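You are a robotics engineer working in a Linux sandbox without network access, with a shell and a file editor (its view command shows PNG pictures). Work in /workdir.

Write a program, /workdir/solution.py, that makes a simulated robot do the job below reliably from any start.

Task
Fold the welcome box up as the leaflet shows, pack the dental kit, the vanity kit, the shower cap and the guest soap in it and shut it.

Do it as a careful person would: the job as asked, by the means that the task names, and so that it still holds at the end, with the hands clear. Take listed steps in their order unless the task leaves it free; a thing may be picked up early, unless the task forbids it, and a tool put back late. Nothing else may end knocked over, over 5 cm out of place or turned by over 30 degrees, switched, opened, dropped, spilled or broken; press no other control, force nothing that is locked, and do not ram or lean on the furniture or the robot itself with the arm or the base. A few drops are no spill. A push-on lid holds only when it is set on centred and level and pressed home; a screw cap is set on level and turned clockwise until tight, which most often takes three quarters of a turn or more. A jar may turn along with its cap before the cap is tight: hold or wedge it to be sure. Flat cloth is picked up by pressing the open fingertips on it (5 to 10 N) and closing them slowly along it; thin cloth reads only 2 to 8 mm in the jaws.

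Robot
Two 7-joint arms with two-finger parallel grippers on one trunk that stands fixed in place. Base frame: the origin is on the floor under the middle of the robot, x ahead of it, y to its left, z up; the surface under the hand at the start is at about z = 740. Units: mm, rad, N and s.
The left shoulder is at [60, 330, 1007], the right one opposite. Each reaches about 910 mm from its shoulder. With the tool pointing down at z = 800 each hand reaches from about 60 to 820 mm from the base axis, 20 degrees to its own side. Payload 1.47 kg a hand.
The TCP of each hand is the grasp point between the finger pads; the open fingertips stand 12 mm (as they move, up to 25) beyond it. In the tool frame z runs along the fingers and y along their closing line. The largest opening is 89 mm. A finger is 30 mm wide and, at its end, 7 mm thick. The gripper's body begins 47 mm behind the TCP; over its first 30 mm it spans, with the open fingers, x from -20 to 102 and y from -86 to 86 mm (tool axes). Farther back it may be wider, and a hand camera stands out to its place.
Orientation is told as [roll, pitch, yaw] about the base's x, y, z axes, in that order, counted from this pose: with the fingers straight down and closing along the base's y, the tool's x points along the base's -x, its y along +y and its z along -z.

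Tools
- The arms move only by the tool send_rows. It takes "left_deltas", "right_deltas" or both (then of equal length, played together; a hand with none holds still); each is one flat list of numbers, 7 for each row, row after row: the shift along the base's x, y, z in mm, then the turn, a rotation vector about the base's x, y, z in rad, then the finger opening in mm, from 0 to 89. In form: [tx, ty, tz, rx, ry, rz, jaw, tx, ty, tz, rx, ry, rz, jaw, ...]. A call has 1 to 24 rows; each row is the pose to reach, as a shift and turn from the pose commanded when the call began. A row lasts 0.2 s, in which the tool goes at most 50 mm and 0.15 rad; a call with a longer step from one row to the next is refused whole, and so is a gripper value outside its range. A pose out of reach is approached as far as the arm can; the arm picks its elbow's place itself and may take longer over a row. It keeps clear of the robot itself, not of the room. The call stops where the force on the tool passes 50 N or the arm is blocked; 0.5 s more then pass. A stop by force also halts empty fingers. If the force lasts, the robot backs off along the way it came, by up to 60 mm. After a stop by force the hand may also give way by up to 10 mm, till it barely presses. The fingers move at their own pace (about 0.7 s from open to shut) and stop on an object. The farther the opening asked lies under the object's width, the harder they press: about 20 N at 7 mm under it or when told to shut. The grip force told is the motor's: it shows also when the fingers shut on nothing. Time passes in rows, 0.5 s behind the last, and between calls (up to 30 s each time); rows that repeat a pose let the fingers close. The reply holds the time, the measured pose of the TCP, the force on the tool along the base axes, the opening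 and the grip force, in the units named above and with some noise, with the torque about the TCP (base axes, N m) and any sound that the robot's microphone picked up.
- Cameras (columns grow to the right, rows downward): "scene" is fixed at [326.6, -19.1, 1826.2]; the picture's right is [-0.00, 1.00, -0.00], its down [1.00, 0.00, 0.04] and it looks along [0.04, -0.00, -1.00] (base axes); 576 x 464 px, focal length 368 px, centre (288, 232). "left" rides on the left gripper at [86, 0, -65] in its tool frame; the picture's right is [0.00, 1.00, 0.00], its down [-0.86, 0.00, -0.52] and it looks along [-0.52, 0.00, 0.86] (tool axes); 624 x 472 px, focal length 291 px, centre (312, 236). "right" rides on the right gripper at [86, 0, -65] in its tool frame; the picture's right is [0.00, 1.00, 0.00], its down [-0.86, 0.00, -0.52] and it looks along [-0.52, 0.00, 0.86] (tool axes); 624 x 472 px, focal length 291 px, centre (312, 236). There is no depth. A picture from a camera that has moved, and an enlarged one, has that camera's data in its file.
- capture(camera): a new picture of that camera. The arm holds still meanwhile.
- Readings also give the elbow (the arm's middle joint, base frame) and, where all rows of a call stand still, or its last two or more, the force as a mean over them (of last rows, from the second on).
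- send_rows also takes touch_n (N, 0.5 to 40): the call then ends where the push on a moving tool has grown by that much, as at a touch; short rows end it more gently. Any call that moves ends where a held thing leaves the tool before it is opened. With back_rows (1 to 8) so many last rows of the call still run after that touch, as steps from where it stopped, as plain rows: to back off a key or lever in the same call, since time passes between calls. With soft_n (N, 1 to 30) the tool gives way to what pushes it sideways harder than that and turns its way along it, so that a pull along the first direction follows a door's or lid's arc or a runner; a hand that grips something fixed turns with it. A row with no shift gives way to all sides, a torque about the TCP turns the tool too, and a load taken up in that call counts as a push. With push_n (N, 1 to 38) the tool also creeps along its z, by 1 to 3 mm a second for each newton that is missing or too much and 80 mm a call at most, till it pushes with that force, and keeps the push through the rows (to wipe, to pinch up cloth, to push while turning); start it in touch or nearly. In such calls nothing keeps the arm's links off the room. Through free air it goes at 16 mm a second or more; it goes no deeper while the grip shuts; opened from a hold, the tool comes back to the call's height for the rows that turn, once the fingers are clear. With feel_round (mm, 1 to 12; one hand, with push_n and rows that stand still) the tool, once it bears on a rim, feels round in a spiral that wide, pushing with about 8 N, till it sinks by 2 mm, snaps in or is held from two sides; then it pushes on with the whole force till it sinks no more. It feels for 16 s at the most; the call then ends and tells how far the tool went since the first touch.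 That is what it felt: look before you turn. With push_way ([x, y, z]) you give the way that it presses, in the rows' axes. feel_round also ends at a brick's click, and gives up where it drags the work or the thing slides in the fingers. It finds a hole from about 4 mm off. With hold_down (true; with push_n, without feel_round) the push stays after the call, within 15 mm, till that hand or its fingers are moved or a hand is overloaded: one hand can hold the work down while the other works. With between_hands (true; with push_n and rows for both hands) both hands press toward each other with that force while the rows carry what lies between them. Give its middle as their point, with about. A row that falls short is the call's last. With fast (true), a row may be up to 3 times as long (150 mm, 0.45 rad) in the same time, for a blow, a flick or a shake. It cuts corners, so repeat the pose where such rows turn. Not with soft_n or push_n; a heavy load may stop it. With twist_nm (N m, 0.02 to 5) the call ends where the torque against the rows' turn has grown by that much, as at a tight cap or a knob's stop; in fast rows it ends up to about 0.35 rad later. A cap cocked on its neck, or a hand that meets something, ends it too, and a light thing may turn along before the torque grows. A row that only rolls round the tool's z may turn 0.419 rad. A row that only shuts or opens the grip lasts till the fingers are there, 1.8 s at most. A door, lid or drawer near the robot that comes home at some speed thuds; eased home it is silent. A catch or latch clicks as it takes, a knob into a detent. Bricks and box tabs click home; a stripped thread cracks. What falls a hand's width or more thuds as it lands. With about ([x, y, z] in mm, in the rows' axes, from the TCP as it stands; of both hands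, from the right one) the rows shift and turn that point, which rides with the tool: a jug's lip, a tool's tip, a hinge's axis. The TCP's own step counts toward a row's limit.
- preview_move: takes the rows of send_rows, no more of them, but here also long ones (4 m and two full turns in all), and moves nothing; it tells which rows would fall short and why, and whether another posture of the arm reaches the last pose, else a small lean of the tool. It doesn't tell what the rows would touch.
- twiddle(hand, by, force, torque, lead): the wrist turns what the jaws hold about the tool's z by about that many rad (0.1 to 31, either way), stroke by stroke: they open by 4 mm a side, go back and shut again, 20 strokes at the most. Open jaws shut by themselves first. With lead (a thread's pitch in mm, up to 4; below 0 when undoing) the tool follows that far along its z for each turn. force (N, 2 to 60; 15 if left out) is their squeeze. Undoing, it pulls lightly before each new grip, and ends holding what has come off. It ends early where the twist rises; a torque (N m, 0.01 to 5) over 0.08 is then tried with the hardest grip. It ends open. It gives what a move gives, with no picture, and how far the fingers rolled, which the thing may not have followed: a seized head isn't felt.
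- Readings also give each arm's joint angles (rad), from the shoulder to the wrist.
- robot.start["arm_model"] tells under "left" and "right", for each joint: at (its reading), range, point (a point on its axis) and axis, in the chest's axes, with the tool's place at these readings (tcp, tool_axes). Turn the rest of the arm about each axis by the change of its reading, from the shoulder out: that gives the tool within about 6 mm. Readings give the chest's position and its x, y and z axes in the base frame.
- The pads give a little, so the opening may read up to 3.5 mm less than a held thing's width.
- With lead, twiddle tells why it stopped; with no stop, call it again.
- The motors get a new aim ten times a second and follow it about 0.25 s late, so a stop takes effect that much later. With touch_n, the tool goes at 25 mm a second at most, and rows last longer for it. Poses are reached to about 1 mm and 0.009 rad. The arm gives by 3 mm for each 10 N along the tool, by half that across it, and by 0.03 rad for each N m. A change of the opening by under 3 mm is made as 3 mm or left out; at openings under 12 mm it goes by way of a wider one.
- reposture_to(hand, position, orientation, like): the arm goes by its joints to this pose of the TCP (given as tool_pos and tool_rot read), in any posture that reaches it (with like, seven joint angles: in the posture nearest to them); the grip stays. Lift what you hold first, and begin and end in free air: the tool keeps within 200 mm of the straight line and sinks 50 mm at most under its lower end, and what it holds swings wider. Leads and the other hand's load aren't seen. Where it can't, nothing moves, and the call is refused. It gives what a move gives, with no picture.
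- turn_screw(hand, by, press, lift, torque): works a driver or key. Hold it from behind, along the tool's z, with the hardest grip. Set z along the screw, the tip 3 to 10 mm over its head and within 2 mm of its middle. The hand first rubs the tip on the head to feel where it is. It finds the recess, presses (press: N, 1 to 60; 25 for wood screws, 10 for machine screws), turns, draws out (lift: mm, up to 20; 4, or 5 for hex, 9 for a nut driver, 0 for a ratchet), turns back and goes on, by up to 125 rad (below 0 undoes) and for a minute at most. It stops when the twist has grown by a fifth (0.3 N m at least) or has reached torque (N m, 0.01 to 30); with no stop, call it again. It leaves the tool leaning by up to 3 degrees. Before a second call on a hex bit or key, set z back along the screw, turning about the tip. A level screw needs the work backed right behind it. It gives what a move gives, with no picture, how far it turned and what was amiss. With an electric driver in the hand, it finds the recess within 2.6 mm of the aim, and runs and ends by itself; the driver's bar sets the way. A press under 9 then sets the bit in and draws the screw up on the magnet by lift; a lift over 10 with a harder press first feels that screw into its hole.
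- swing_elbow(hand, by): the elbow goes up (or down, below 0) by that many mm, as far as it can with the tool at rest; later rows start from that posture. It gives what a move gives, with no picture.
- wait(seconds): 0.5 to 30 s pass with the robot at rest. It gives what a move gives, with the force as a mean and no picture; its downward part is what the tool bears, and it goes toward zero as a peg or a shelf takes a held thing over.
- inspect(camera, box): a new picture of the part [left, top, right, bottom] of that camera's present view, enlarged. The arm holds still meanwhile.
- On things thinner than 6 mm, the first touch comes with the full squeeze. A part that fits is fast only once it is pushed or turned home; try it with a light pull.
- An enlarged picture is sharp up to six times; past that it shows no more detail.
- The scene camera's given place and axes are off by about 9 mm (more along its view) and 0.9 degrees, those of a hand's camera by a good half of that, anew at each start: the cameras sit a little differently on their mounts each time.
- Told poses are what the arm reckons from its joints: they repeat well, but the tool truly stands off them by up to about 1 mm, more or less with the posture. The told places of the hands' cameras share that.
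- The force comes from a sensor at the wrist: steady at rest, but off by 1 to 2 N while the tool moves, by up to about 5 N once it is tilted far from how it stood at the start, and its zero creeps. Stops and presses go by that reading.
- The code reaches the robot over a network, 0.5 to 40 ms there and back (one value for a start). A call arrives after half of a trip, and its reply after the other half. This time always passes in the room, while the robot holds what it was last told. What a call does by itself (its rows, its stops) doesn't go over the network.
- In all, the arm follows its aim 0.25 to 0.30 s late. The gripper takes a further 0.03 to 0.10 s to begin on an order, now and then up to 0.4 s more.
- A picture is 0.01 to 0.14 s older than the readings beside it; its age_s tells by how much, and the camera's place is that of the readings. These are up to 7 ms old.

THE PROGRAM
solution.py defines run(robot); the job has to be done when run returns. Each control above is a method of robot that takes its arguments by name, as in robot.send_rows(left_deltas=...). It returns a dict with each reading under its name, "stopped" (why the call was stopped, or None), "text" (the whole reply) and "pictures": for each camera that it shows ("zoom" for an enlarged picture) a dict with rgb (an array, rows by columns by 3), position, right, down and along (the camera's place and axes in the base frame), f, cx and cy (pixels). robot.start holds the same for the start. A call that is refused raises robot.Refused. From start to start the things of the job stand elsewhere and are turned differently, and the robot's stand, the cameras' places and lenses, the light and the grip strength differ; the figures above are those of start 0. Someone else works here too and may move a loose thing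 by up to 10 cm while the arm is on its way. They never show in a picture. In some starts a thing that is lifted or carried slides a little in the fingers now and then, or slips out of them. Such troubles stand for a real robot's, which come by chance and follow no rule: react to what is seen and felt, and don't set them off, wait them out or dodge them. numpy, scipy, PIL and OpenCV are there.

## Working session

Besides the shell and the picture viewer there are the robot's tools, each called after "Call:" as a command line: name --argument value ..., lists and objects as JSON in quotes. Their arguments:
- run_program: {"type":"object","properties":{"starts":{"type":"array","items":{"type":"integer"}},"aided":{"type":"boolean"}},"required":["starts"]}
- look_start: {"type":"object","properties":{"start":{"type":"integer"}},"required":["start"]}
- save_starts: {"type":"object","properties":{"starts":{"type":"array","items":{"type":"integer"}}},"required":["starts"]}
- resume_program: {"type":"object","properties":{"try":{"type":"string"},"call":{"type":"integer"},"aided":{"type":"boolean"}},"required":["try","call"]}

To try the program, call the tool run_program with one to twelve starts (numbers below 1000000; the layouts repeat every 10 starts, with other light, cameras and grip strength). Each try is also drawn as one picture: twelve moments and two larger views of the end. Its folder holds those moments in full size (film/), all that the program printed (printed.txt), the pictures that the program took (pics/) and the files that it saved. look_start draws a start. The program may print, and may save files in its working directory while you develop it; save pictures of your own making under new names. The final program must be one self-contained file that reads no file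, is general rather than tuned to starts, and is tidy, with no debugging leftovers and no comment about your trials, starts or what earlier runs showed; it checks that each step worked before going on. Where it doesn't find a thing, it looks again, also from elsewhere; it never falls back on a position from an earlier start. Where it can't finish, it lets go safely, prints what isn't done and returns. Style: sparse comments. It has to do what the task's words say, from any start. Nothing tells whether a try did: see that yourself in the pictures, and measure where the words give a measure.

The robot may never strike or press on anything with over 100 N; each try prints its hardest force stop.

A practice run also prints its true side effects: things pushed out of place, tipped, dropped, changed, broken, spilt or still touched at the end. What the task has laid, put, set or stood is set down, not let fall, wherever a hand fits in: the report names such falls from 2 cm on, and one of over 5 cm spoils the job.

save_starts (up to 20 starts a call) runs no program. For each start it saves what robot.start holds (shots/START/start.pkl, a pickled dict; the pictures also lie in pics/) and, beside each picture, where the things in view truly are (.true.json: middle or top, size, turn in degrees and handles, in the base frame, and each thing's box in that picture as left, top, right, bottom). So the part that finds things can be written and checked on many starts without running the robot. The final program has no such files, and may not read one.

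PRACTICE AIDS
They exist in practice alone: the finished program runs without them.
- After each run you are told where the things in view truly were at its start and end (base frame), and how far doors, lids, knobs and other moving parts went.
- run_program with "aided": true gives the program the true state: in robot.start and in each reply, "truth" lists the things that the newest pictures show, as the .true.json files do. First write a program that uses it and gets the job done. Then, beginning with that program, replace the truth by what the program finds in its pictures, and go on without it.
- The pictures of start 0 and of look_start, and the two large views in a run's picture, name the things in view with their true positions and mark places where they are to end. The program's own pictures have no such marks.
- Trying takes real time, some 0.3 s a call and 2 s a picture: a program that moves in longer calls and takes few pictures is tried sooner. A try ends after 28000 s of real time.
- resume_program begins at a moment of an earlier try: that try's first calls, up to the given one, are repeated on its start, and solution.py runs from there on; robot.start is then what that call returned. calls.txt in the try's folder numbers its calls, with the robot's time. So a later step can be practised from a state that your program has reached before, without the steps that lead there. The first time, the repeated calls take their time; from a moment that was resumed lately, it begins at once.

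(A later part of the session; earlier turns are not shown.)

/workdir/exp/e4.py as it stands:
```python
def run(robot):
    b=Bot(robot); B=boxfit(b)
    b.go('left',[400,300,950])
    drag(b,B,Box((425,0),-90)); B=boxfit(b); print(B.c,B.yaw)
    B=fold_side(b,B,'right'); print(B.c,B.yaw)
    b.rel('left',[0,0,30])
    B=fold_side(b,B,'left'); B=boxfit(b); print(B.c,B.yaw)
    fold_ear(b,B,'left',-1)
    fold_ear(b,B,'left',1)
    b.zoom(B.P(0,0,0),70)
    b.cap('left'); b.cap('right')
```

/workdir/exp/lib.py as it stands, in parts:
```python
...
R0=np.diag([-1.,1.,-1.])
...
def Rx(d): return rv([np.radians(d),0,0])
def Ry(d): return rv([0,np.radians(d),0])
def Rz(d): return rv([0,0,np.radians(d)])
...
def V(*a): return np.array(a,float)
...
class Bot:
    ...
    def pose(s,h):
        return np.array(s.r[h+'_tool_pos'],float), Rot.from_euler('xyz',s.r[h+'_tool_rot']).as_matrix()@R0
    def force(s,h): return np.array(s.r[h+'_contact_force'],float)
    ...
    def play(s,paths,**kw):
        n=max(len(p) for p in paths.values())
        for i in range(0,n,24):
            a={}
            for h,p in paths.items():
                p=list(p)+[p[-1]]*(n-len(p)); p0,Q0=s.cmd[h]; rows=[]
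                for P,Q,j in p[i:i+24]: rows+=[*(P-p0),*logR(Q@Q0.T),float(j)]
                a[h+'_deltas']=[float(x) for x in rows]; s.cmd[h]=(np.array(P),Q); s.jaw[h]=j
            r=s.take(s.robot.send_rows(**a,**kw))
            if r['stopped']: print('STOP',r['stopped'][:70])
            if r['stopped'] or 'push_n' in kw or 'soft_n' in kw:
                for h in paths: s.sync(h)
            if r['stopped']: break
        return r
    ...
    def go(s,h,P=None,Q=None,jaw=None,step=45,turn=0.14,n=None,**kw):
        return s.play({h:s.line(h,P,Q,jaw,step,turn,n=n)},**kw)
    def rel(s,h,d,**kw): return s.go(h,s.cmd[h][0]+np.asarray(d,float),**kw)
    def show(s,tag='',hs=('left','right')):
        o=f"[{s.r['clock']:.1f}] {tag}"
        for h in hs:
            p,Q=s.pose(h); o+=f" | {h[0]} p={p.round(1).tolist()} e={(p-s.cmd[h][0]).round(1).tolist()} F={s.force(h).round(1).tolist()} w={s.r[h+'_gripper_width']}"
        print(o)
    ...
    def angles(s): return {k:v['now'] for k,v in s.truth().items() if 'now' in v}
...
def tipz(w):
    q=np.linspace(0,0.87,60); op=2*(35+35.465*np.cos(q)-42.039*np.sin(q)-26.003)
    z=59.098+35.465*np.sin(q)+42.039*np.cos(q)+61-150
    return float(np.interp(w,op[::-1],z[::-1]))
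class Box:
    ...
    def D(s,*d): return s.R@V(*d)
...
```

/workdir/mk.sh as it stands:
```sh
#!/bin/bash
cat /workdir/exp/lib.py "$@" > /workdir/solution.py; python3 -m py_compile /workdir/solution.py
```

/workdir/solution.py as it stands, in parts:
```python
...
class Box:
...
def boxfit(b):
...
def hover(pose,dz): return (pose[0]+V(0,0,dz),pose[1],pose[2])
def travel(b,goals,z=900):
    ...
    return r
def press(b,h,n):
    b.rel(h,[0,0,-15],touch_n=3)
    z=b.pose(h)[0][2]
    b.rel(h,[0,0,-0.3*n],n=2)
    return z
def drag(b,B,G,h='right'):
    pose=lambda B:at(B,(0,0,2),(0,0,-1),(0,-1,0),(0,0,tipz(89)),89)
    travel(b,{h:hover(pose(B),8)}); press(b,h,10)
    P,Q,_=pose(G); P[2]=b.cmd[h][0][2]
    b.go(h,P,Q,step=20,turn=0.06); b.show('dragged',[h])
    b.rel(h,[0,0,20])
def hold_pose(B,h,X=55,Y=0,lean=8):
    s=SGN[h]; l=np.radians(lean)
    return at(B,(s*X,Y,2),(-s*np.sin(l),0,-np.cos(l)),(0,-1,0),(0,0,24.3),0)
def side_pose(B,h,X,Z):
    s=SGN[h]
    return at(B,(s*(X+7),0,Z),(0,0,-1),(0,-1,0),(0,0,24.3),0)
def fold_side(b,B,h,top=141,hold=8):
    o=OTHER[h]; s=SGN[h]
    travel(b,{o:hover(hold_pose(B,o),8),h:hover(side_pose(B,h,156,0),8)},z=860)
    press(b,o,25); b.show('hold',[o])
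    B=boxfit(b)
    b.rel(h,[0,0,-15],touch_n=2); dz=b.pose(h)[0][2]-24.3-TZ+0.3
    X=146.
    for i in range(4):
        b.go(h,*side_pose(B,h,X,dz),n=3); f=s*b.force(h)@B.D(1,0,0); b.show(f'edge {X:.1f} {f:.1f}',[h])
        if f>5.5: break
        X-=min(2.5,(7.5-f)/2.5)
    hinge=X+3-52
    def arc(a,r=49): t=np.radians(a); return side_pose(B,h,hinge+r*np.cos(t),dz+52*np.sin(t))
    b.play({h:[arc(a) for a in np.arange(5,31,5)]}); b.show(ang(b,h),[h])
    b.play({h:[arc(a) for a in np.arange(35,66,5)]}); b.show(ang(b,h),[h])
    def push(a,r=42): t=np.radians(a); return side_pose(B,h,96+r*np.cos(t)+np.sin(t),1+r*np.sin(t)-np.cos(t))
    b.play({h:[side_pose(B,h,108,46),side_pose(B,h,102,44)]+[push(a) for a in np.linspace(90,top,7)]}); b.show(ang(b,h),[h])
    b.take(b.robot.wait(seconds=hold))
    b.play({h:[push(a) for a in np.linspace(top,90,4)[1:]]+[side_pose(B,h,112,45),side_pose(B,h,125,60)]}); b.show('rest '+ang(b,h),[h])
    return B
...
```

View /workdir/tmp/m.png

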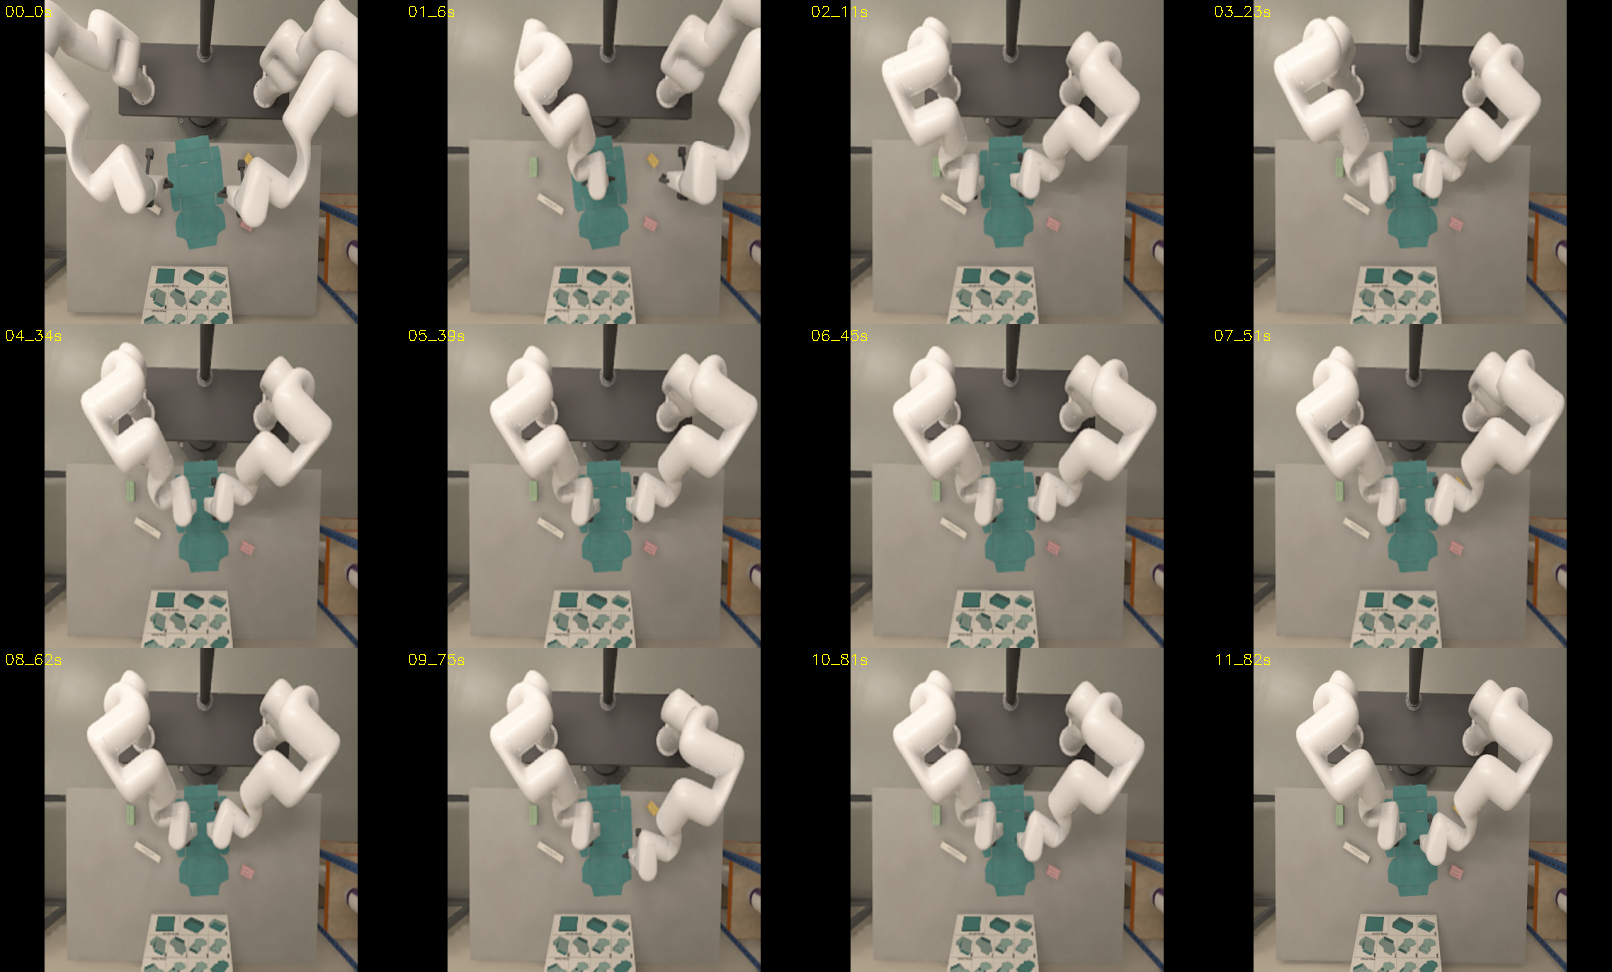

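```bash
cd /workdir; sed -i "s/if r\['stopped'\]: print('STOP',r\['stopped'\]\[:70\])/if r['stopped'] and 'as much as was asked' not in r['stopped']: print('STOP',r['stopped'][:200])/" exp/lib.py; cat > exp/e5.py <<'E'
def run(robot):
    b=Bot(robot); B=boxfit(b)
    def slide(tag,pose,d,n=6):
        travel(b,{'right':hover(pose,7)},z=800)
        b.rel('right',[0,0,-15],touch_n=2); z=b.pose('right')[0][2]-pose[0][2]
        c0=boxfit(b).c; p0=b.pose('right')[0]
        b.rel('right',[0,0,0],push_n=n,push_way=[0,0,-1],n=2)
        for i in range(2):
            b.rel('right',B.D(*d),push_n=n,push_way=[0,0,-1],n=3)
            f=b.force('right'); print(tag,f'dz={z:.1f}',f,'mu %.2f'%(np.hypot(*f[:2])/f[2]),'box',(boxfit(b).c-c0).round(1)[:2],'hand',(b.pose('right')[0]-p0).round(1)[:2])
        b.rel('right',[0,0,15])
    def P(X,Y,Z,lean,jaw,fy):
        l=np.radians(lean); Q=B.R@Ry(lean)@Rz(90)@R0
        return (B.P(X,Y,Z)-Q@V(0,fy,tipz(jaw)),Q,jaw)
    b.go('left',[400,300,950])
    slide('table tip',P(180,-20,0,0,0,0),(0,12,0))
    slide('free tip',P(40,0,2,0,0,0),(0,12,0))
    slide('free back corner',P(40,0,2,20,0,-7),(0,-12,0))
    slide('free back corner open',P(40,0,2,10,89,-51.5),(0,12,0))
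    Q=B.R@Rx(20)@Rz(90)@R0
    slide('free side corner',(B.P(40,0,2)-Q@V(13,0,24),Q,0),(0,-12,0))
    slide('free tip heavy',P(40,0,2,0,0,0),(0,12,0),n=20)
    slide('free tip light',P(40,0,2,0,0,0),(0,-12,0),n=2.5)
    B=boxfit(b)
    travel(b,{'left':hover(hold_pose(B,'left'),8),'right':P(120,0,40,0,0,0)},z=830)
    b.rel('left',[0,0,-15],touch_n=3); b.rel('left',[0,0,0],push_n=30,push_way=[0,0,-1],hold_down=True,n=4); b.show('hold')
    slide('held tip',P(80,0,2,0,0,0),(0,12,0))
    slide('held back corner',P(80,0,2,20,0,-7),(0,-12,0)); b.show('hold')
E
./mk.sh exp/prim.py exp/e5.py
```

```text
(no output)
```

Call:
run_program --starts '[0]' --aided true

```text
start 0: the program ran to its end; ended at 68 s after 58 calls; force stops 0; side effects: amenity is still touched; picture: runs/012_start0/film.png
truly, at the start (base frame, mm): welcome box middle [432.0, -39.0, 741.0], turned -81.0 degrees; dental kit middle [541.0, -299.0, 749.0], turned 64.0 degrees; welcome box inside top [433.0, -39.0, 742.0], turned -81.0 degrees; vanity kit middle [386.0, -393.0, 749.0], turned -180.0 degrees; shower cap middle [618.0, 246.0, 749.0], turned 68.0 degrees; guest soap middle [347.0, 252.0, 749.0], turned 49.0 degrees; welcome box left side middle [414.0, 82.0, 741.0], turned to 0.0 degrees (shut 90.0, open 0.0); welcome box left back ear middle [508.0, 95.0, 741.0], turned to 0.0 degrees (shut 90.0, open 0.0); welcome box right side middle [450.0, -160.0, 741.0], turned to 0.0 degrees (shut 90.0, open 0.0); welcome box right front ear middle [354.0, -174.0, 741.0], turned to -0.0 degrees (shut 90.0, open 0.0); welcome box left front ear middle [318.0, 67.0, 741.0], turned to -0.0 degrees (shut 90.0, open 0.0); welcome box right back ear middle [544.0, -146.0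, 741.0], turned to 0.0 degrees (shut 90.0, open 0.0); welcome box left lid wing middle [604.0, 100.0, 741.0], turned to 0.0 degrees (shut 90.0, open 0.0); welcome box back wall middle [526.0, -25.0, 741.0], turned to -0.0 degrees (shut 90.0, open 0.0); welcome box front wall middle [337.0, -53.0, 741.0], turned to -0.0 degrees (shut 90.0, open 0.0); welcome box wall top middle [309.0, -58.0, 741.0], turned to -0.0 degrees (shut 90.0, open 0.0)
truly, at the end (base frame, mm): welcome box middle [445.0, -27.0, 741.0], turned -82.0 degrees; dental kit middle [541.0, -299.0, 749.0], turned 64.0 degrees; welcome box inside top [446.0, -27.0, 742.0], turned -82.0 degrees; vanity kit middle [386.0, -393.0, 749.0], turned -180.0 degrees; shower cap middle [618.0, 246.0, 749.0], turned 68.0 degrees; guest soap middle [347.0, 252.0, 749.0], turned 49.0 degrees; welcome box right side middle [461.0, -148.0, 741.0], turned to 0.0 degrees (shut 90.0, open 0.0); welcome box left side middle [429.0, 94.0, 741.0], turned to 0.0 degrees (shut 90.0, open 0.0); welcome box right front ear middle [366.0, -160.0, 741.0], turned to 0.0 degrees (shut 90.0, open 0.0); welcome box front wall middle [350.0, -39.0, 741.0], turned to 0.0 degrees (shut 90.0, open 0.0); welcome box back wall middle [540.0, -14.0, 741.0], turned to 0.0 degrees (shut 90.0, open 0.0); welcome box left back ear middle [523.0, 106.0, 741.0], turned to 0.0 degrees (shut 90.0, open 0.0); welcome box left front ear middle [334.0, 81.0, 741.0], turned to 0.0 degrees (shut 90.0, open 0.0); welcome box wall top middle [322.0, -43.0, 741.0], turned to -0.0 degrees (shut 90.0, open 0.0); welcome box right back ear middle [555.0, -135.0, 741.0], turned to 0.0 degrees (shut 90.0, open 0.0); welcome box inner wall middle [295.0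, -47.0, 741.0], turned to -0.0 degrees (shut 90.0, open 0.0)
truly, parts that move: welcome box left side turns from 90 (shut) to 0 (open) degrees: 0 at the start, 0 to 0 on the way, 0 at the end; welcome box left back ear turns from 90 (shut) to 0 (open) degrees: 0 at the start, 0 to 0 on the way, 0 at the end; welcome box right side turns from 90 (shut) to 0 (open) degrees: 0 at the start, 0 to 0 on the way, 0 at the end; welcome box right front ear turns from 90 (shut) to 0 (open) degrees: -0 at the start, -0 to -0 on the way, 0 at the end; welcome box left front ear turns from 90 (shut) to 0 (open) degrees: -0 at the start, -0 to -0 on the way, 0 at the end; welcome box right back ear turns from 90 (shut) to 0 (open) degrees: 0 at the start, 0 to 0 on the way, 0 at the end; welcome box left lid wing turns from 90 (shut) to 0 (open) degrees: 0 at the start, 0 to 0 on the way, 0 at the end; welcome box back wall turns from 90 (shut) to 0 (open) degrees: -0 at the start, -0 to -0 on the way, 0 at the end
table tip dz=-0.2 [-2.5 -1.7  5.3] mu 0.57 box [0. 0.] hand [11.7  1.1]
table tip dz=-0.2 [-2.3 -0.4  3.6] mu 0.65 box [0. 0.] hand [23.5  3.6]
free tip dz=-0.2 [-2.3 -0.5  5.5] mu 0.43 box [9.6 1.8] hand [11.4  1.7]
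free tip dz=-0.2 [-2.9 -0.9  7.7] mu 0.39 box [19.8  3.6] hand [23.5  3.4]
free back corner dz=-1.2 [1.9 0.6 4.5] mu 0.44 box [-8.2 -2.6] hand [-9.3 -2.8]
free back corner dz=-1.2 [2.  0.5 4.9] mu 0.42 box [-18.6  -3.6] hand [-20.5  -4.1]
free back corner open dz=-0.4 [-1.  -0.8  3.1] mu 0.41 box [9.8 6.2] hand [12.   2.2]
free back corner open dz=-0.4 [-1.8 -1.4  5.5] mu 0.41 box [20.6 10. ] hand [24.5  3.3]
free side corner dz=1.0 [ 2.4 -0.1  5.4] mu 0.44 box [-8.2 -0.4] hand [-9.8 -1.1]
free side corner dz=1.0 [2.2 0.8 6. ] mu 0.39 box [-18.   -2.2] hand [-21.4  -3.3]
free tip heavy dz=-0.3 [-6.8 -2.5 18. ] mu 0.40 box [9.8 5.2] hand [10.7  4.9]
free tip heavy dz=-0.3 [-7.9 -2.6 20.9] mu 0.40 box [21.4  7.2] hand [22.9  7.3]
free tip light dz=-0.2 [0.6 0.  2.9] mu 0.21 box [-7.2 -0.6] hand [-11.1  -1.7]
free tip light dz=-0.2 [1.  0.1 2.3] mu 0.44 box [-16.2  -2. ] hand [-23.4  -3.9]
[53.7] hold | l p=[436.9, 30.2, 765.8] e=[0.0, 0.0, 0.0] F=[-8.9, 6.4, 30.7] w=0.0 | r p=[457.0, -143.4, 803.5] e=[-0.8, 0.6, -0.9] F=[0.2, -0.1, -0.4] w=0.0
held tip dz=-0.1 [-2.6 -1.   4.5] mu 0.62 box [0.6 0. ] hand [11.7  2.7]
held tip dz=-0.1 [-2.6 -0.6  4.5] mu 0.59 box [ 0.6 -0.2] hand [23.2  3.6]
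held back corner dz=-1.4 [3.5 0.  5.1] mu 0.69 box [ 0.2 -0.4] hand [-9.6 -0.4]
held back corner dz=-1.4 [3.7 0.  5.7] mu 0.65 box [ 0.2 -0.4] hand [-21.5  -2. ]
[67.5] hold | l p=[437.9, 29.9, 765.8] e=[1.0, -0.3, 0.0] F=[-6.1, 4.9, 29.1] w=0.0 | r p=[429.6, -109.3, 777.2] e=[-3.2, -0.7, -3.8] F=[0.0, 0.0, -0.3] w=0.0
```

```bash
cd /workdir; python3 - <<'E'
s=open('exp/prim.py').read()
s=s.replace("""def press(b,h,n):
    b.rel(h,[0,0,-15],touch_n=3)
    z=b.pose(h)[0][2]
    b.rel(h,[0,0,-0.3*n],n=2)
    return z""","""def press(b,h,n):
    b.rel(h,[0,0,-15],touch_n=3)
    z=b.pose(h)[0][2]
    b.rel(h,[0,0,0],push_n=n,push_way=[0,0,-1],hold_down=True,n=3)
    return z""")
s=s.replace("""    travel(b,{h:hover(pose(B),8)}); press(b,h,10)
    P,Q,_=pose(G); P[2]=b.cmd[h][0][2]
    b.go(h,P,Q,step=20,turn=0.06); b.show('dragged',[h])
""","""    travel(b,{h:hover(pose(B),8)}); press(b,h,15)
    for i in range(2):
        B=boxfit(b); p,Q=b.cmd[h]; T=G.R@B.R.T
        b.go(h,G.c+T@(p-B.c),T@Q,step=20,turn=0.06,push_n=15,push_way=[0,0,-1]); B=boxfit(b); print('dragged',B.c,B.yaw)
""")
s=s.replace("hover(side_pose(B,h,156,0),8)","hover(side_pose(B,h,158,0),8)")
s=s.replace("""    B=boxfit(b)
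    b.rel(h,[0,0,-15],touch_n=2)""","""    B=boxfit(b)
    b.go(h,*hover(side_pose(B,h,154,0),5))
    b.rel(h,[0,0,-15],touch_n=2)""")
s=s.replace("press(b,o,25)","press(b,o,22)")
s=s.replace("    b.play({h:[arc(a) for a in np.arange(35,66,5)]})","    assert b.angles().get(h+' side',30)>10\n    b.play({h:[arc(a) for a in np.arange(35,66,5)]})")
open('exp/prim.py','w').write(s)
E
./mk.sh exp/prim.py exp/e4.py
```

```text
(no output)
```

Call:
run_program --starts '[0]' --aided true

```text
start 0: the program crashed; ended at 50 s after 31 calls; force stops 0; side effects: amenity is still touched; picture: runs/013_start0/film.png
truly, at the start (base frame, mm): welcome box middle [432.0, -39.0, 741.0], turned -81.0 degrees; dental kit middle [541.0, -299.0, 749.0], turned 64.0 degrees; welcome box inside top [433.0, -39.0, 742.0], turned -81.0 degrees; vanity kit middle [386.0, -393.0, 749.0], turned -180.0 degrees; shower cap middle [618.0, 246.0, 749.0], turned 68.0 degrees; guest soap middle [347.0, 252.0, 749.0], turned 49.0 degrees; welcome box left side middle [414.0, 82.0, 741.0], turned to 0.0 degrees (shut 90.0, open 0.0); welcome box left back ear middle [508.0, 95.0, 741.0], turned to 0.0 degrees (shut 90.0, open 0.0); welcome box right side middle [450.0, -160.0, 741.0], turned to 0.0 degrees (shut 90.0, open 0.0); welcome box right front ear middle [354.0, -174.0, 741.0], turned to -0.0 degrees (shut 90.0, open 0.0); welcome box left front ear middle [318.0, 67.0, 741.0], turned to -0.0 degrees (shut 90.0, open 0.0); welcome box right back ear middle [544.0, -146.0, 741.0], turned to 0.0 degrees (shut 90.0, open 0.0); welcome box left lid wing middle [604.0, 100.0, 741.0], turned to 0.0 degrees (shut 90.0, open 0.0); welcome box back wall middle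 [526.0, -25.0, 741.0], turned to -0.0 degrees (shut 90.0, open 0.0); welcome box front wall middle [337.0, -53.0, 741.0], turned to -0.0 degrees (shut 90.0, open 0.0); welcome box wall top middle [309.0, -58.0, 741.0], turned to -0.0 degrees (shut 90.0, open 0.0)
truly, at the end (base frame, mm): welcome box middle [427.0, 1.0, 741.0], turned -89.0 degrees; dental kit middle [541.0, -299.0, 749.0], turned 64.0 degrees; welcome box inside top [428.0, 1.0, 742.0], turned -89.0 degrees; vanity kit middle [386.0, -393.0, 749.0], turned -180.0 degrees; shower cap middle [618.0, 246.0, 749.0], turned 68.0 degrees; guest soap middle [347.0, 252.0, 749.0], turned 49.0 degrees; welcome box right side middle [429.0, -98.0, 767.0], turned to 82.3 degrees (shut 90.0, open 0.0); welcome box left side middle [424.0, 123.0, 741.0], turned to -0.0 degrees (shut 90.0, open 0.0); welcome box right back ear middle [524.0, -96.0, 766.0], turned to -0.9 degrees (shut 90.0, open 0.0); welcome box right front ear middle [333.0, -101.0, 766.0], turned to -0.9 degrees (shut 90.0, open 0.0); welcome box left front ear middle [328.0, 121.0, 741.0], turned to 0.0 degrees (shut 90.0, open 0.0); welcome box left back ear middle [519.0, 125.0, 741.0], turned to 0.1 degrees (shut 90.0, open 0.0); welcome box front wall middle [331.0, -1.0, 741.0], turned to 0.0 degrees (shut 90.0, open 0.0); welcome box back wall middle [523.0, 3.0, 741.0], turned to 0.0 degrees (shut 90.0, open 0.0); welcome box wall top middle [303.0, -2.0, 741.0], turned to -0.0 degrees (shut 90.0, open 0.0); welcome box inner wall middle [275.0, -2.0, 741.0], turned to -0.0 degrees (shut 90.0, open 0.0)
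truly, parts that move: welcome box left side turns from 90 (shut) to 0 (open) degrees: 0 at the start, 0 to 0.1 on the way, -0 at the end; welcome box left back ear turns from 90 (shut) to 0 (open) degrees: 0 at the start, 0 to 0.1 on the way, 0.1 at the end; welcome box right side turns from 90 (shut) to 0 (open) degrees: 0 at the start, 0 to 139.6 on the way, 82.3 at the end; welcome box right front ear turns from 90 (shut) to 0 (open) degrees: -0 at the start, -4.2 to 0.3 on the way, -0.9 at the end; welcome box left front ear turns from 90 (shut) to 0 (open) degrees: -0 at the start, -0 to -0 on the way, 0 at the end; welcome box right back ear turns from 90 (shut) to 0 (open) degrees: 0 at the start, -4.2 to 0 on the way, -0.9 at the end; welcome box left lid wing turns from 90 (shut) to 0 (open) degrees: 0 at the start, 0 to 0 on the way, 0 at the end; welcome box back wall turns from 90 (shut) to 0 (open) degrees: -0 at the start, -0 to -0 on the way, 0 at the end
dragged [427.8  -5.  740. ] -87.5845769435099
dragged [424.8   0.  740. ] -88.93344375131242
[422.8   0.8 740. ] -88.7917516410476
[14.2] hold | l p=[423.2, 58.2, 765.9] e=[0.0, 0.0, 0.0] F=[-7.0, 5.7, 23.3] w=0.0
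[17.0] edge 146.0 5.0 | r p=[426.3, -154.6, 764.5] e=[-1.1, -1.4, -0.3] F=[-2.2, -5.0, 2.2] w=0.0
[18.1] edge 145.0 4.9 | r p=[426.4, -154.5, 764.5] e=[-1.0, -2.4, -0.3] F=[-2.2, -4.9, 2.4] w=0.0
[19.3] edge 143.9 7.0 | r p=[426.5, -154.3, 764.5] e=[-0.9, -3.2, -0.3] F=[-1.9, -7.0, 2.8] w=0.0
[21.1] RBE=0 RFE=0 RS=29 | r p=[426.6, -147.4, 789.1] e=[-0.6, -2.9, -1.7] F=[-1.3, -6.9, 1.3] w=0.0
[23.0] RBE=0 RFE=0 RS=65 | r p=[426.9, -123.0, 812.1] e=[0.1, -0.2, 0.2] F=[0.1, -2.7, 1.2] w=0.0
[25.4] RBE=-2 RFE=-2 RS=139 | r p=[425.8, -70.9, 793.0] e=[0.1, 0.3, 0.5] F=[0.2, -2.4, 2.1] w=0.0
[36.2] rest RBE=-1 RFE=-1 RS=82 | r p=[427.6, -131.1, 824.1] e=[0.6, 1.1, -0.2] F=[0.2, -0.2, -0.3] w=0.0
[ 4.242e+02 -2.000e-01  7.400e+02] -88.7917516410476
[41.3] hold | r p=[427.1, -56.6, 765.5] e=[0.0, 0.0, 0.0] F=[-6.9, -5.1, 22.7] w=0.0
[44.1] edge 146.0 1.3 | l p=[422.4, 154.1, 765.5] e=[-0.1, 0.2, 0.5] F=[0.0, 1.3, 2.2] w=0.0
[45.3] edge 143.5 2.7 | l p=[423.0, 151.3, 766.5] e=[0.5, -0.2, 1.5] F=[0.0, 2.7, 3.9] w=0.0
[46.4] edge 141.6 2.1 | l p=[423.6, 149.3, 766.5] e=[1.0, -0.2, 1.5] F=[0.7, 2.1, 3.2] w=0.0
[47.6] edge 139.4 2.1 | l p=[423.0, 147.0, 766.5] e=[0.3, -0.4, 1.5] F=[0.3, 2.1, 3.5] w=0.0
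[50.1] LBE=0 LFE=0 LS=-0 | l p=[422.5, 139.5, 790.1] e=[-0.4, 0.8, -0.9] F=[0.3, 0.2, -0.3] w=0.0
Traceback (most recent call last):
  File "solution.py", line 172, in run
    B=fold_side(b,B,'left'); B=boxfit(b); print(B.c,B.yaw)
  File "solution.py", line 138, in fold_side
    assert b.angles().get(h+' side',30)>10
           ^^^^^^^^^^^^^^^^^^^^^^^^^^^^^^^
AssertionError
```

```bash
cd /workdir && cat exp/lib.py && echo ------- && cat exp/prim.py && echo ------- && cat exp/e4.py
```

```text
import numpy as np, cv2, pickle
from scipy.spatial.transform import Rotation as Rot
R0=np.diag([-1.,1.,-1.])
def rv(v): return Rot.from_rotvec(np.asarray(v,float)).as_matrix()
def logR(R): return Rot.from_matrix(R).as_rotvec()
def Rx(d): return rv([np.radians(d),0,0])
def Ry(d): return rv([0,np.radians(d),0])
def Rz(d): return rv([0,0,np.radians(d)])
def unit(v): v=np.asarray(v,float); return v/np.linalg.norm(v)
def V(*a): return np.array(a,float)
def proj(p,X):
    D=np.asarray(X,float)-p['position']; z=D@p['along']
    return np.stack([p['cx']+p['f']*(D@p['right'])/z,p['cy']+p['f']*(D@p['down'])/z],-1)
def tool(z,x):
    z=unit(z); x=np.asarray(x,float); x=unit(x-z*(x@z)); return np.stack([x,np.cross(z,x),z],1)
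class Bot:
    def __init__(s,robot):
        s.robot=robot; s.r=robot.start; s.cmd={}; s.jaw={}
        for h in ('left','right'):
            s.cmd[h]=s.pose(h); s.jaw[h]=float(np.clip(s.r[h+'_gripper_width'],0,89))
            if s.jaw[h]>88: s.jaw[h]=89.
    def pose(s,h):
        return np.array(s.r[h+'_tool_pos'],float), Rot.from_euler('xyz',s.r[h+'_tool_rot']).as_matrix()@R0
    def force(s,h): return np.array(s.r[h+'_contact_force'],float)
    def sync(s,h): s.cmd[h]=s.pose(h)
    def take(s,r):
        s.r={**s.r,**r}; return r
    def play(s,paths,**kw):
        n=max(len(p) for p in paths.values())
        for i in range(0,n,24):
            a={}
            for h,p in paths.items():
                p=list(p)+[p[-1]]*(n-len(p)); p0,Q0=s.cmd[h]; rows=[]
                for P,Q,j in p[i:i+24]: rows+=[*(P-p0),*logR(Q@Q0.T),float(j)]
                a[h+'_deltas']=[float(x) for x in rows]; s.cmd[h]=(np.array(P),Q); s.jaw[h]=j
            r=s.take(s.robot.send_rows(**a,**kw))
            if r['stopped'] and 'as much as was asked' not in r['stopped']: print('STOP',r['stopped'][:200])
            if r['stopped'] or 'push_n' in kw or 'soft_n' in kw:
                for h in paths: s.sync(h)
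            if r['stopped']: break
        return r
    def line(s,h,P=None,Q=None,jaw=None,step=45,turn=0.14,frm=None,n=None):
        p0,Q0=frm or s.cmd[h]
        P=p0 if P is None else np.asarray(P,float); Q=Q0 if Q is None else Q; jaw=s.jaw[h] if jaw is None else jaw
        w=logR(Q@Q0.T); n=n or max(1,int(np.ceil(max(np.linalg.norm(P-p0)/step,np.linalg.norm(w)/turn))))
        return [(p0+(P-p0)*t,rv(w*t)@Q0,jaw) for t in np.arange(1,n+1)/n]
    def go(s,h,P=None,Q=None,jaw=None,step=45,turn=0.14,n=None,**kw):
        return s.play({h:s.line(h,P,Q,jaw,step,turn,n=n)},**kw)
    def rel(s,h,d,**kw): return s.go(h,s.cmd[h][0]+np.asarray(d,float),**kw)
    def show(s,tag='',hs=('left','right')):
        o=f"[{s.r['clock']:.1f}] {tag}"
        for h in hs:
            p,Q=s.pose(h); o+=f" | {h[0]} p={p.round(1).tolist()} e={(p-s.cmd[h][0]).round(1).tolist()} F={s.force(h).round(1).tolist()} w={s.r[h+'_gripper_width']}"
        print(o)
    def truth(s,name=None):
        t={x['name'].replace('welcome box ',''):x for x in s.r.get('truth',[])}
        return t if name is None else t.get(name)
    def angles(s): return {k:v['now'] for k,v in s.truth().items() if 'now' in v}
    def cap(s,c): return s.take(s.robot.capture(camera=c))['pictures'][c]
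    def zoom(s,X,half=60,cam='scene'):
        if not hasattr(s,'sc'): s.sc=s.robot.start.get('pictures',{}).get('scene') or s.cap('scene')
        u,v=proj(s.sc,X); hv=half*464/576
        u=np.clip(u,half,576-half); v=np.clip(v,hv,464-hv)
        return s.take(s.robot.inspect(camera=cam,box=[int(u-half),int(v-hv),int(u+half),int(v+hv)]))['pictures']['zoom']
def tipz(w):
    q=np.linspace(0,0.87,60); op=2*(35+35.465*np.cos(q)-42.039*np.sin(q)-26.003)
    z=59.098+35.465*np.sin(q)+42.039*np.cos(q)+61-150
    return float(np.interp(w,op[::-1],z[::-1]))
class Box:
    def __init__(s,c,yaw): s.c=V(c[0],c[1],740); s.R=Rz(yaw); s.yaw=yaw
    def P(s,*p): return s.c+s.R@V(*p)
    def D(s,*d): return s.R@V(*d)
    def inv(s,p): return s.R.T@(np.asarray(p)-s.c)
def boxtruth(b):
    t=b.truth()['welcome box']; return Box(t['centre'],t['yaw'])
-------
SGN={'right':1,'left':-1}; OTHER={'right':'left','left':'right'}
TZ=740.
def boxfit(b):
    t=b.truth(); m={'welcome box':(0,0),'left side':(-96,0),'right side':(96,0),'front wall':(0,-69.5),'back wall':(0,69.5)}
    A=[];W=[]
    for k,v in m.items():
        if k in t: A.append(v); W.append(t[k].get('pivot',t[k]['centre'])[:2])
    if len(A)<3: return boxtruth(b)
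    A=np.array(A,float);W=np.array(W); a=A-A.mean(0); w=W-W.mean(0)
    yaw=np.degrees(np.arctan2((a[:,0]*w[:,1]-a[:,1]*w[:,0]).sum(),(a*w).sum()))
    return Box(W.mean(0)-Rz(yaw)[:2,:2]@A.mean(0),yaw)
def ang(b,*keys):
    a=b.angles(); short=lambda k:''.join(w[0] for w in k.split()).upper()
    return ' '.join(f"{short(k)}={v:.0f}" for k,v in sorted(a.items()) if (not keys or any(s in k for s in keys)))
def at(B,p,z,x,off,jaw):
    Q=B.R@tool(z,x); return (B.P(*p)-Q@V(*off),Q,jaw)
def hover(pose,dz): return (pose[0]+V(0,0,dz),pose[1],pose[2])
def travel(b,goals,z=900):
    paths={}
    for h,(P,Q,j) in goals.items():
        p0,Q0=b.cmd[h]; zz=max(z,P[2])
        path=b.line(h,V(p0[0],p0[1],max(zz,p0[2])),jaw=b.jaw[h]) if p0[2]<zz-1 else []
        path+=b.line(h,V(P[0],P[1],zz),Q,j,frm=path[-1][:2] if path else None)
        if zz>P[2]+1: path+=b.line(h,P,Q,j,frm=path[-1][:2])
        paths[h]=path
    r=b.play(paths)
    for k in r:
        if 'reach' in k: print('REACH',k,r[k])
    return r
def press(b,h,n):
    b.rel(h,[0,0,-15],touch_n=3)
    z=b.pose(h)[0][2]
    b.rel(h,[0,0,0],push_n=n,push_way=[0,0,-1],hold_down=True,n=3)
    return z
def drag(b,B,G,h='right'):
    pose=lambda B:at(B,(0,0,2),(0,0,-1),(0,-1,0),(0,0,tipz(89)),89)
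    travel(b,{h:hover(pose(B),8)}); press(b,h,15)
    for i in range(2):
        B=boxfit(b); p,Q=b.cmd[h]; T=G.R@B.R.T
        b.go(h,G.c+T@(p-B.c),T@Q,step=20,turn=0.06,push_n=15,push_way=[0,0,-1]); B=boxfit(b); print('dragged',B.c,B.yaw)
    b.rel(h,[0,0,20])
def hold_pose(B,h,X=55,Y=0,lean=8):
    s=SGN[h]; l=np.radians(lean)
    return at(B,(s*X,Y,2),(-s*np.sin(l),0,-np.cos(l)),(0,-1,0),(0,0,24.3),0)
def side_pose(B,h,X,Z):
    s=SGN[h]
    return at(B,(s*(X+7),0,Z),(0,0,-1),(0,-1,0),(0,0,24.3),0)
def fold_side(b,B,h,top=141,hold=8):
    o=OTHER[h]; s=SGN[h]
    travel(b,{o:hover(hold_pose(B,o),8),h:hover(side_pose(B,h,158,0),8)},z=860)
    press(b,o,22); b.show('hold',[o])
    B=boxfit(b)
    b.go(h,*hover(side_pose(B,h,154,0),5))
    b.rel(h,[0,0,-15],touch_n=2); dz=b.pose(h)[0][2]-24.3-TZ+0.3
    X=146.
    for i in range(4):
        b.go(h,*side_pose(B,h,X,dz),n=3); f=s*b.force(h)@B.D(1,0,0); b.show(f'edge {X:.1f} {f:.1f}',[h])
        if f>5.5: break
        X-=min(2.5,(7.5-f)/2.5)
    hinge=X+3-52
    def arc(a,r=49): t=np.radians(a); return side_pose(B,h,hinge+r*np.cos(t),dz+52*np.sin(t))
    b.play({h:[arc(a) for a in np.arange(5,31,5)]}); b.show(ang(b,h),[h])
    assert b.angles().get(h+' side',30)>10
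    b.play({h:[arc(a) for a in np.arange(35,66,5)]}); b.show(ang(b,h),[h])
    def push(a,r=42): t=np.radians(a); return side_pose(B,h,96+r*np.cos(t)+np.sin(t),1+r*np.sin(t)-np.cos(t))
    b.play({h:[side_pose(B,h,108,46),side_pose(B,h,102,44)]+[push(a) for a in np.linspace(90,top,7)]}); b.show(ang(b,h),[h])
    b.take(b.robot.wait(seconds=hold))
    b.play({h:[push(a) for a in np.linspace(top,90,4)[1:]]+[side_pose(B,h,112,45),side_pose(B,h,125,60)]}); b.show('rest '+ang(b,h),[h])
    return B
def ear_pose(B,h,e,a,r,jaw,Z=28):
    s=SGN[h]; t=np.radians(a)
    d=V(-np.sin(t),np.cos(t)); n=V(np.cos(t),np.sin(t))
    c=V(96,67.5)+r*d+n*(1+abs(n[0])*5+abs(n[1])*13)
    return c,n
def fold_ear(b,B,h,e,top=165,hold=1.0):
    s=SGN[h]
    def pose(X,Y,jaw,Z=30): return at(B,(s*(X+jaw/2),e*Y,Z),(0,0,-1),(0,-1,0),(0,0,tipz(jaw)),jaw)
    def sweep(a,jaw,r=36):
        t=np.radians(a); d=V(-np.sin(t),np.cos(t)); n=V(np.cos(t),np.sin(t))
        c=V(96,67.5)+r*d+n*(1+abs(n[0])*5+abs(n[1])*15)
        return c
    W=70
    travel(b,{h:pose(125,106,W)},z=830)
    path=[pose(sweep(a,W)[0]+5,sweep(a,W)[1],W) for a in range(0,136,15)]
    b.play({h:path}); b.show(ang(b,h),[h])
    Y=67.5-28
    w=2+43*np.sin(np.radians(180-top))+1
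    b.play({h:[pose(97-45,Y+6,55),pose(97-35,Y+2,40),pose(97-25,Y,28),pose(97-w,Y,w),pose(97-w,Y,w)]}); b.show(ang(b,h),[h])
    b.take(b.robot.wait(seconds=hold))
    b.play({h:[pose(97-30,Y,40),pose(97-45,Y+5,W),pose(97-45,Y+5,W,45),pose(97-45,Y+5,W,65)]}); b.show('rest '+ang(b,h),[h])
-------
def run(robot):
    b=Bot(robot); B=boxfit(b)
    b.go('left',[400,300,950])
    drag(b,B,Box((425,0),-90)); B=boxfit(b); print(B.c,B.yaw)
    B=fold_side(b,B,'right'); print(B.c,B.yaw)
    b.rel('left',[0,0,30])
    B=fold_side(b,B,'left'); B=boxfit(b); print(B.c,B.yaw)
    fold_ear(b,B,'left',-1)
    fold_ear(b,B,'left',1)
    b.zoom(B.P(0,0,0),70)
    b.cap('left'); b.cap('right')
```

```bash
cd /workdir && ls runs && cat runs/013_start0/calls.txt | head -80 && cat runs/013_start0/printed.txt | head -120
```

```text
002_start3
003_start6
004_start0
005_start0
006_start0
007_start0
008_start0
009_start0
010_start0
011_start0
012_start0
013_start0
1 2.2 s send_rows
2 4.5 s send_rows
3 5.8 s send_rows
4 6.9 s send_rows
5 8.1 s send_rows
6 8.8 s send_rows
7 9.6 s send_rows
8 11.9 s send_rows
9 13.1 s send_rows
10 14.2 s send_rows
11 15.0 s send_rows
12 15.8 s send_rows
13 17.0 s send_rows
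14 18.1 s send_rows
15 19.3 s send_rows
16 21.1 s send_rows
17 23.0 s send_rows
18 25.4 s send_rows
19 33.9 s wait
20 36.2 s send_rows
21 37.0 s send_rows
22 38.9 s send_rows
23 40.1 s send_rows
24 41.3 s send_rows
25 42.1 s send_rows
26 43.0 s send_rows
27 44.1 s send_rows
28 45.3 s send_rows
29 46.4 s send_rows
30 47.6 s send_rows
31 50.1 s send_rows
dragged [427.8  -5.  740. ] -87.5845769435099
dragged [424.8   0.  740. ] -88.93344375131242
[422.8   0.8 740. ] -88.7917516410476
[14.2] hold | l p=[423.2, 58.2, 765.9] e=[0.0, 0.0, 0.0] F=[-7.0, 5.7, 23.3] w=0.0
[17.0] edge 146.0 5.0 | r p=[426.3, -154.6, 764.5] e=[-1.1, -1.4, -0.3] F=[-2.2, -5.0, 2.2] w=0.0
[18.1] edge 145.0 4.9 | r p=[426.4, -154.5, 764.5] e=[-1.0, -2.4, -0.3] F=[-2.2, -4.9, 2.4] w=0.0
[19.3] edge 143.9 7.0 | r p=[426.5, -154.3, 764.5] e=[-0.9, -3.2, -0.3] F=[-1.9, -7.0, 2.8] w=0.0
[21.1] RBE=0 RFE=0 RS=29 | r p=[426.6, -147.4, 789.1] e=[-0.6, -2.9, -1.7] F=[-1.3, -6.9, 1.3] w=0.0
[23.0] RBE=0 RFE=0 RS=65 | r p=[426.9, -123.0, 812.1] e=[0.1, -0.2, 0.2] F=[0.1, -2.7, 1.2] w=0.0
[25.4] RBE=-2 RFE=-2 RS=139 | r p=[425.8, -70.9, 793.0] e=[0.1, 0.3, 0.5] F=[0.2, -2.4, 2.1] w=0.0
[36.2] rest RBE=-1 RFE=-1 RS=82 | r p=[427.6, -131.1, 824.1] e=[0.6, 1.1, -0.2] F=[0.2, -0.2, -0.3] w=0.0
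[ 4.242e+02 -2.000e-01  7.400e+02] -88.7917516410476
[41.3] hold | r p=[427.1, -56.6, 765.5] e=[0.0, 0.0, 0.0] F=[-6.9, -5.1, 22.7] w=0.0
[44.1] edge 146.0 1.3 | l p=[422.4, 154.1, 765.5] e=[-0.1, 0.2, 0.5] F=[0.0, 1.3, 2.2] w=0.0
[45.3] edge 143.5 2.7 | l p=[423.0, 151.3, 766.5] e=[0.5, -0.2, 1.5] F=[0.0, 2.7, 3.9] w=0.0
[46.4] edge 141.6 2.1 | l p=[423.6, 149.3, 766.5] e=[1.0, -0.2, 1.5] F=[0.7, 2.1, 3.2] w=0.0
[47.6] edge 139.4 2.1 | l p=[423.0, 147.0, 766.5] e=[0.3, -0.4, 1.5] F=[0.3, 2.1, 3.5] w=0.0
[50.1] LBE=0 LFE=0 LS=-0 | l p=[422.5, 139.5, 790.1] e=[-0.4, 0.8, -0.9] F=[0.3, 0.2, -0.3] w=0.0
Traceback (most recent call last):
  File "solution.py", line 172, in run
    B=fold_side(b,B,'left'); B=boxfit(b); print(B.c,B.yaw)
  File "solution.py", line 138, in fold_side
    assert b.angles().get(h+' side',30)>10
           ^^^^^^^^^^^^^^^^^^^^^^^^^^^^^^^
AssertionError
```

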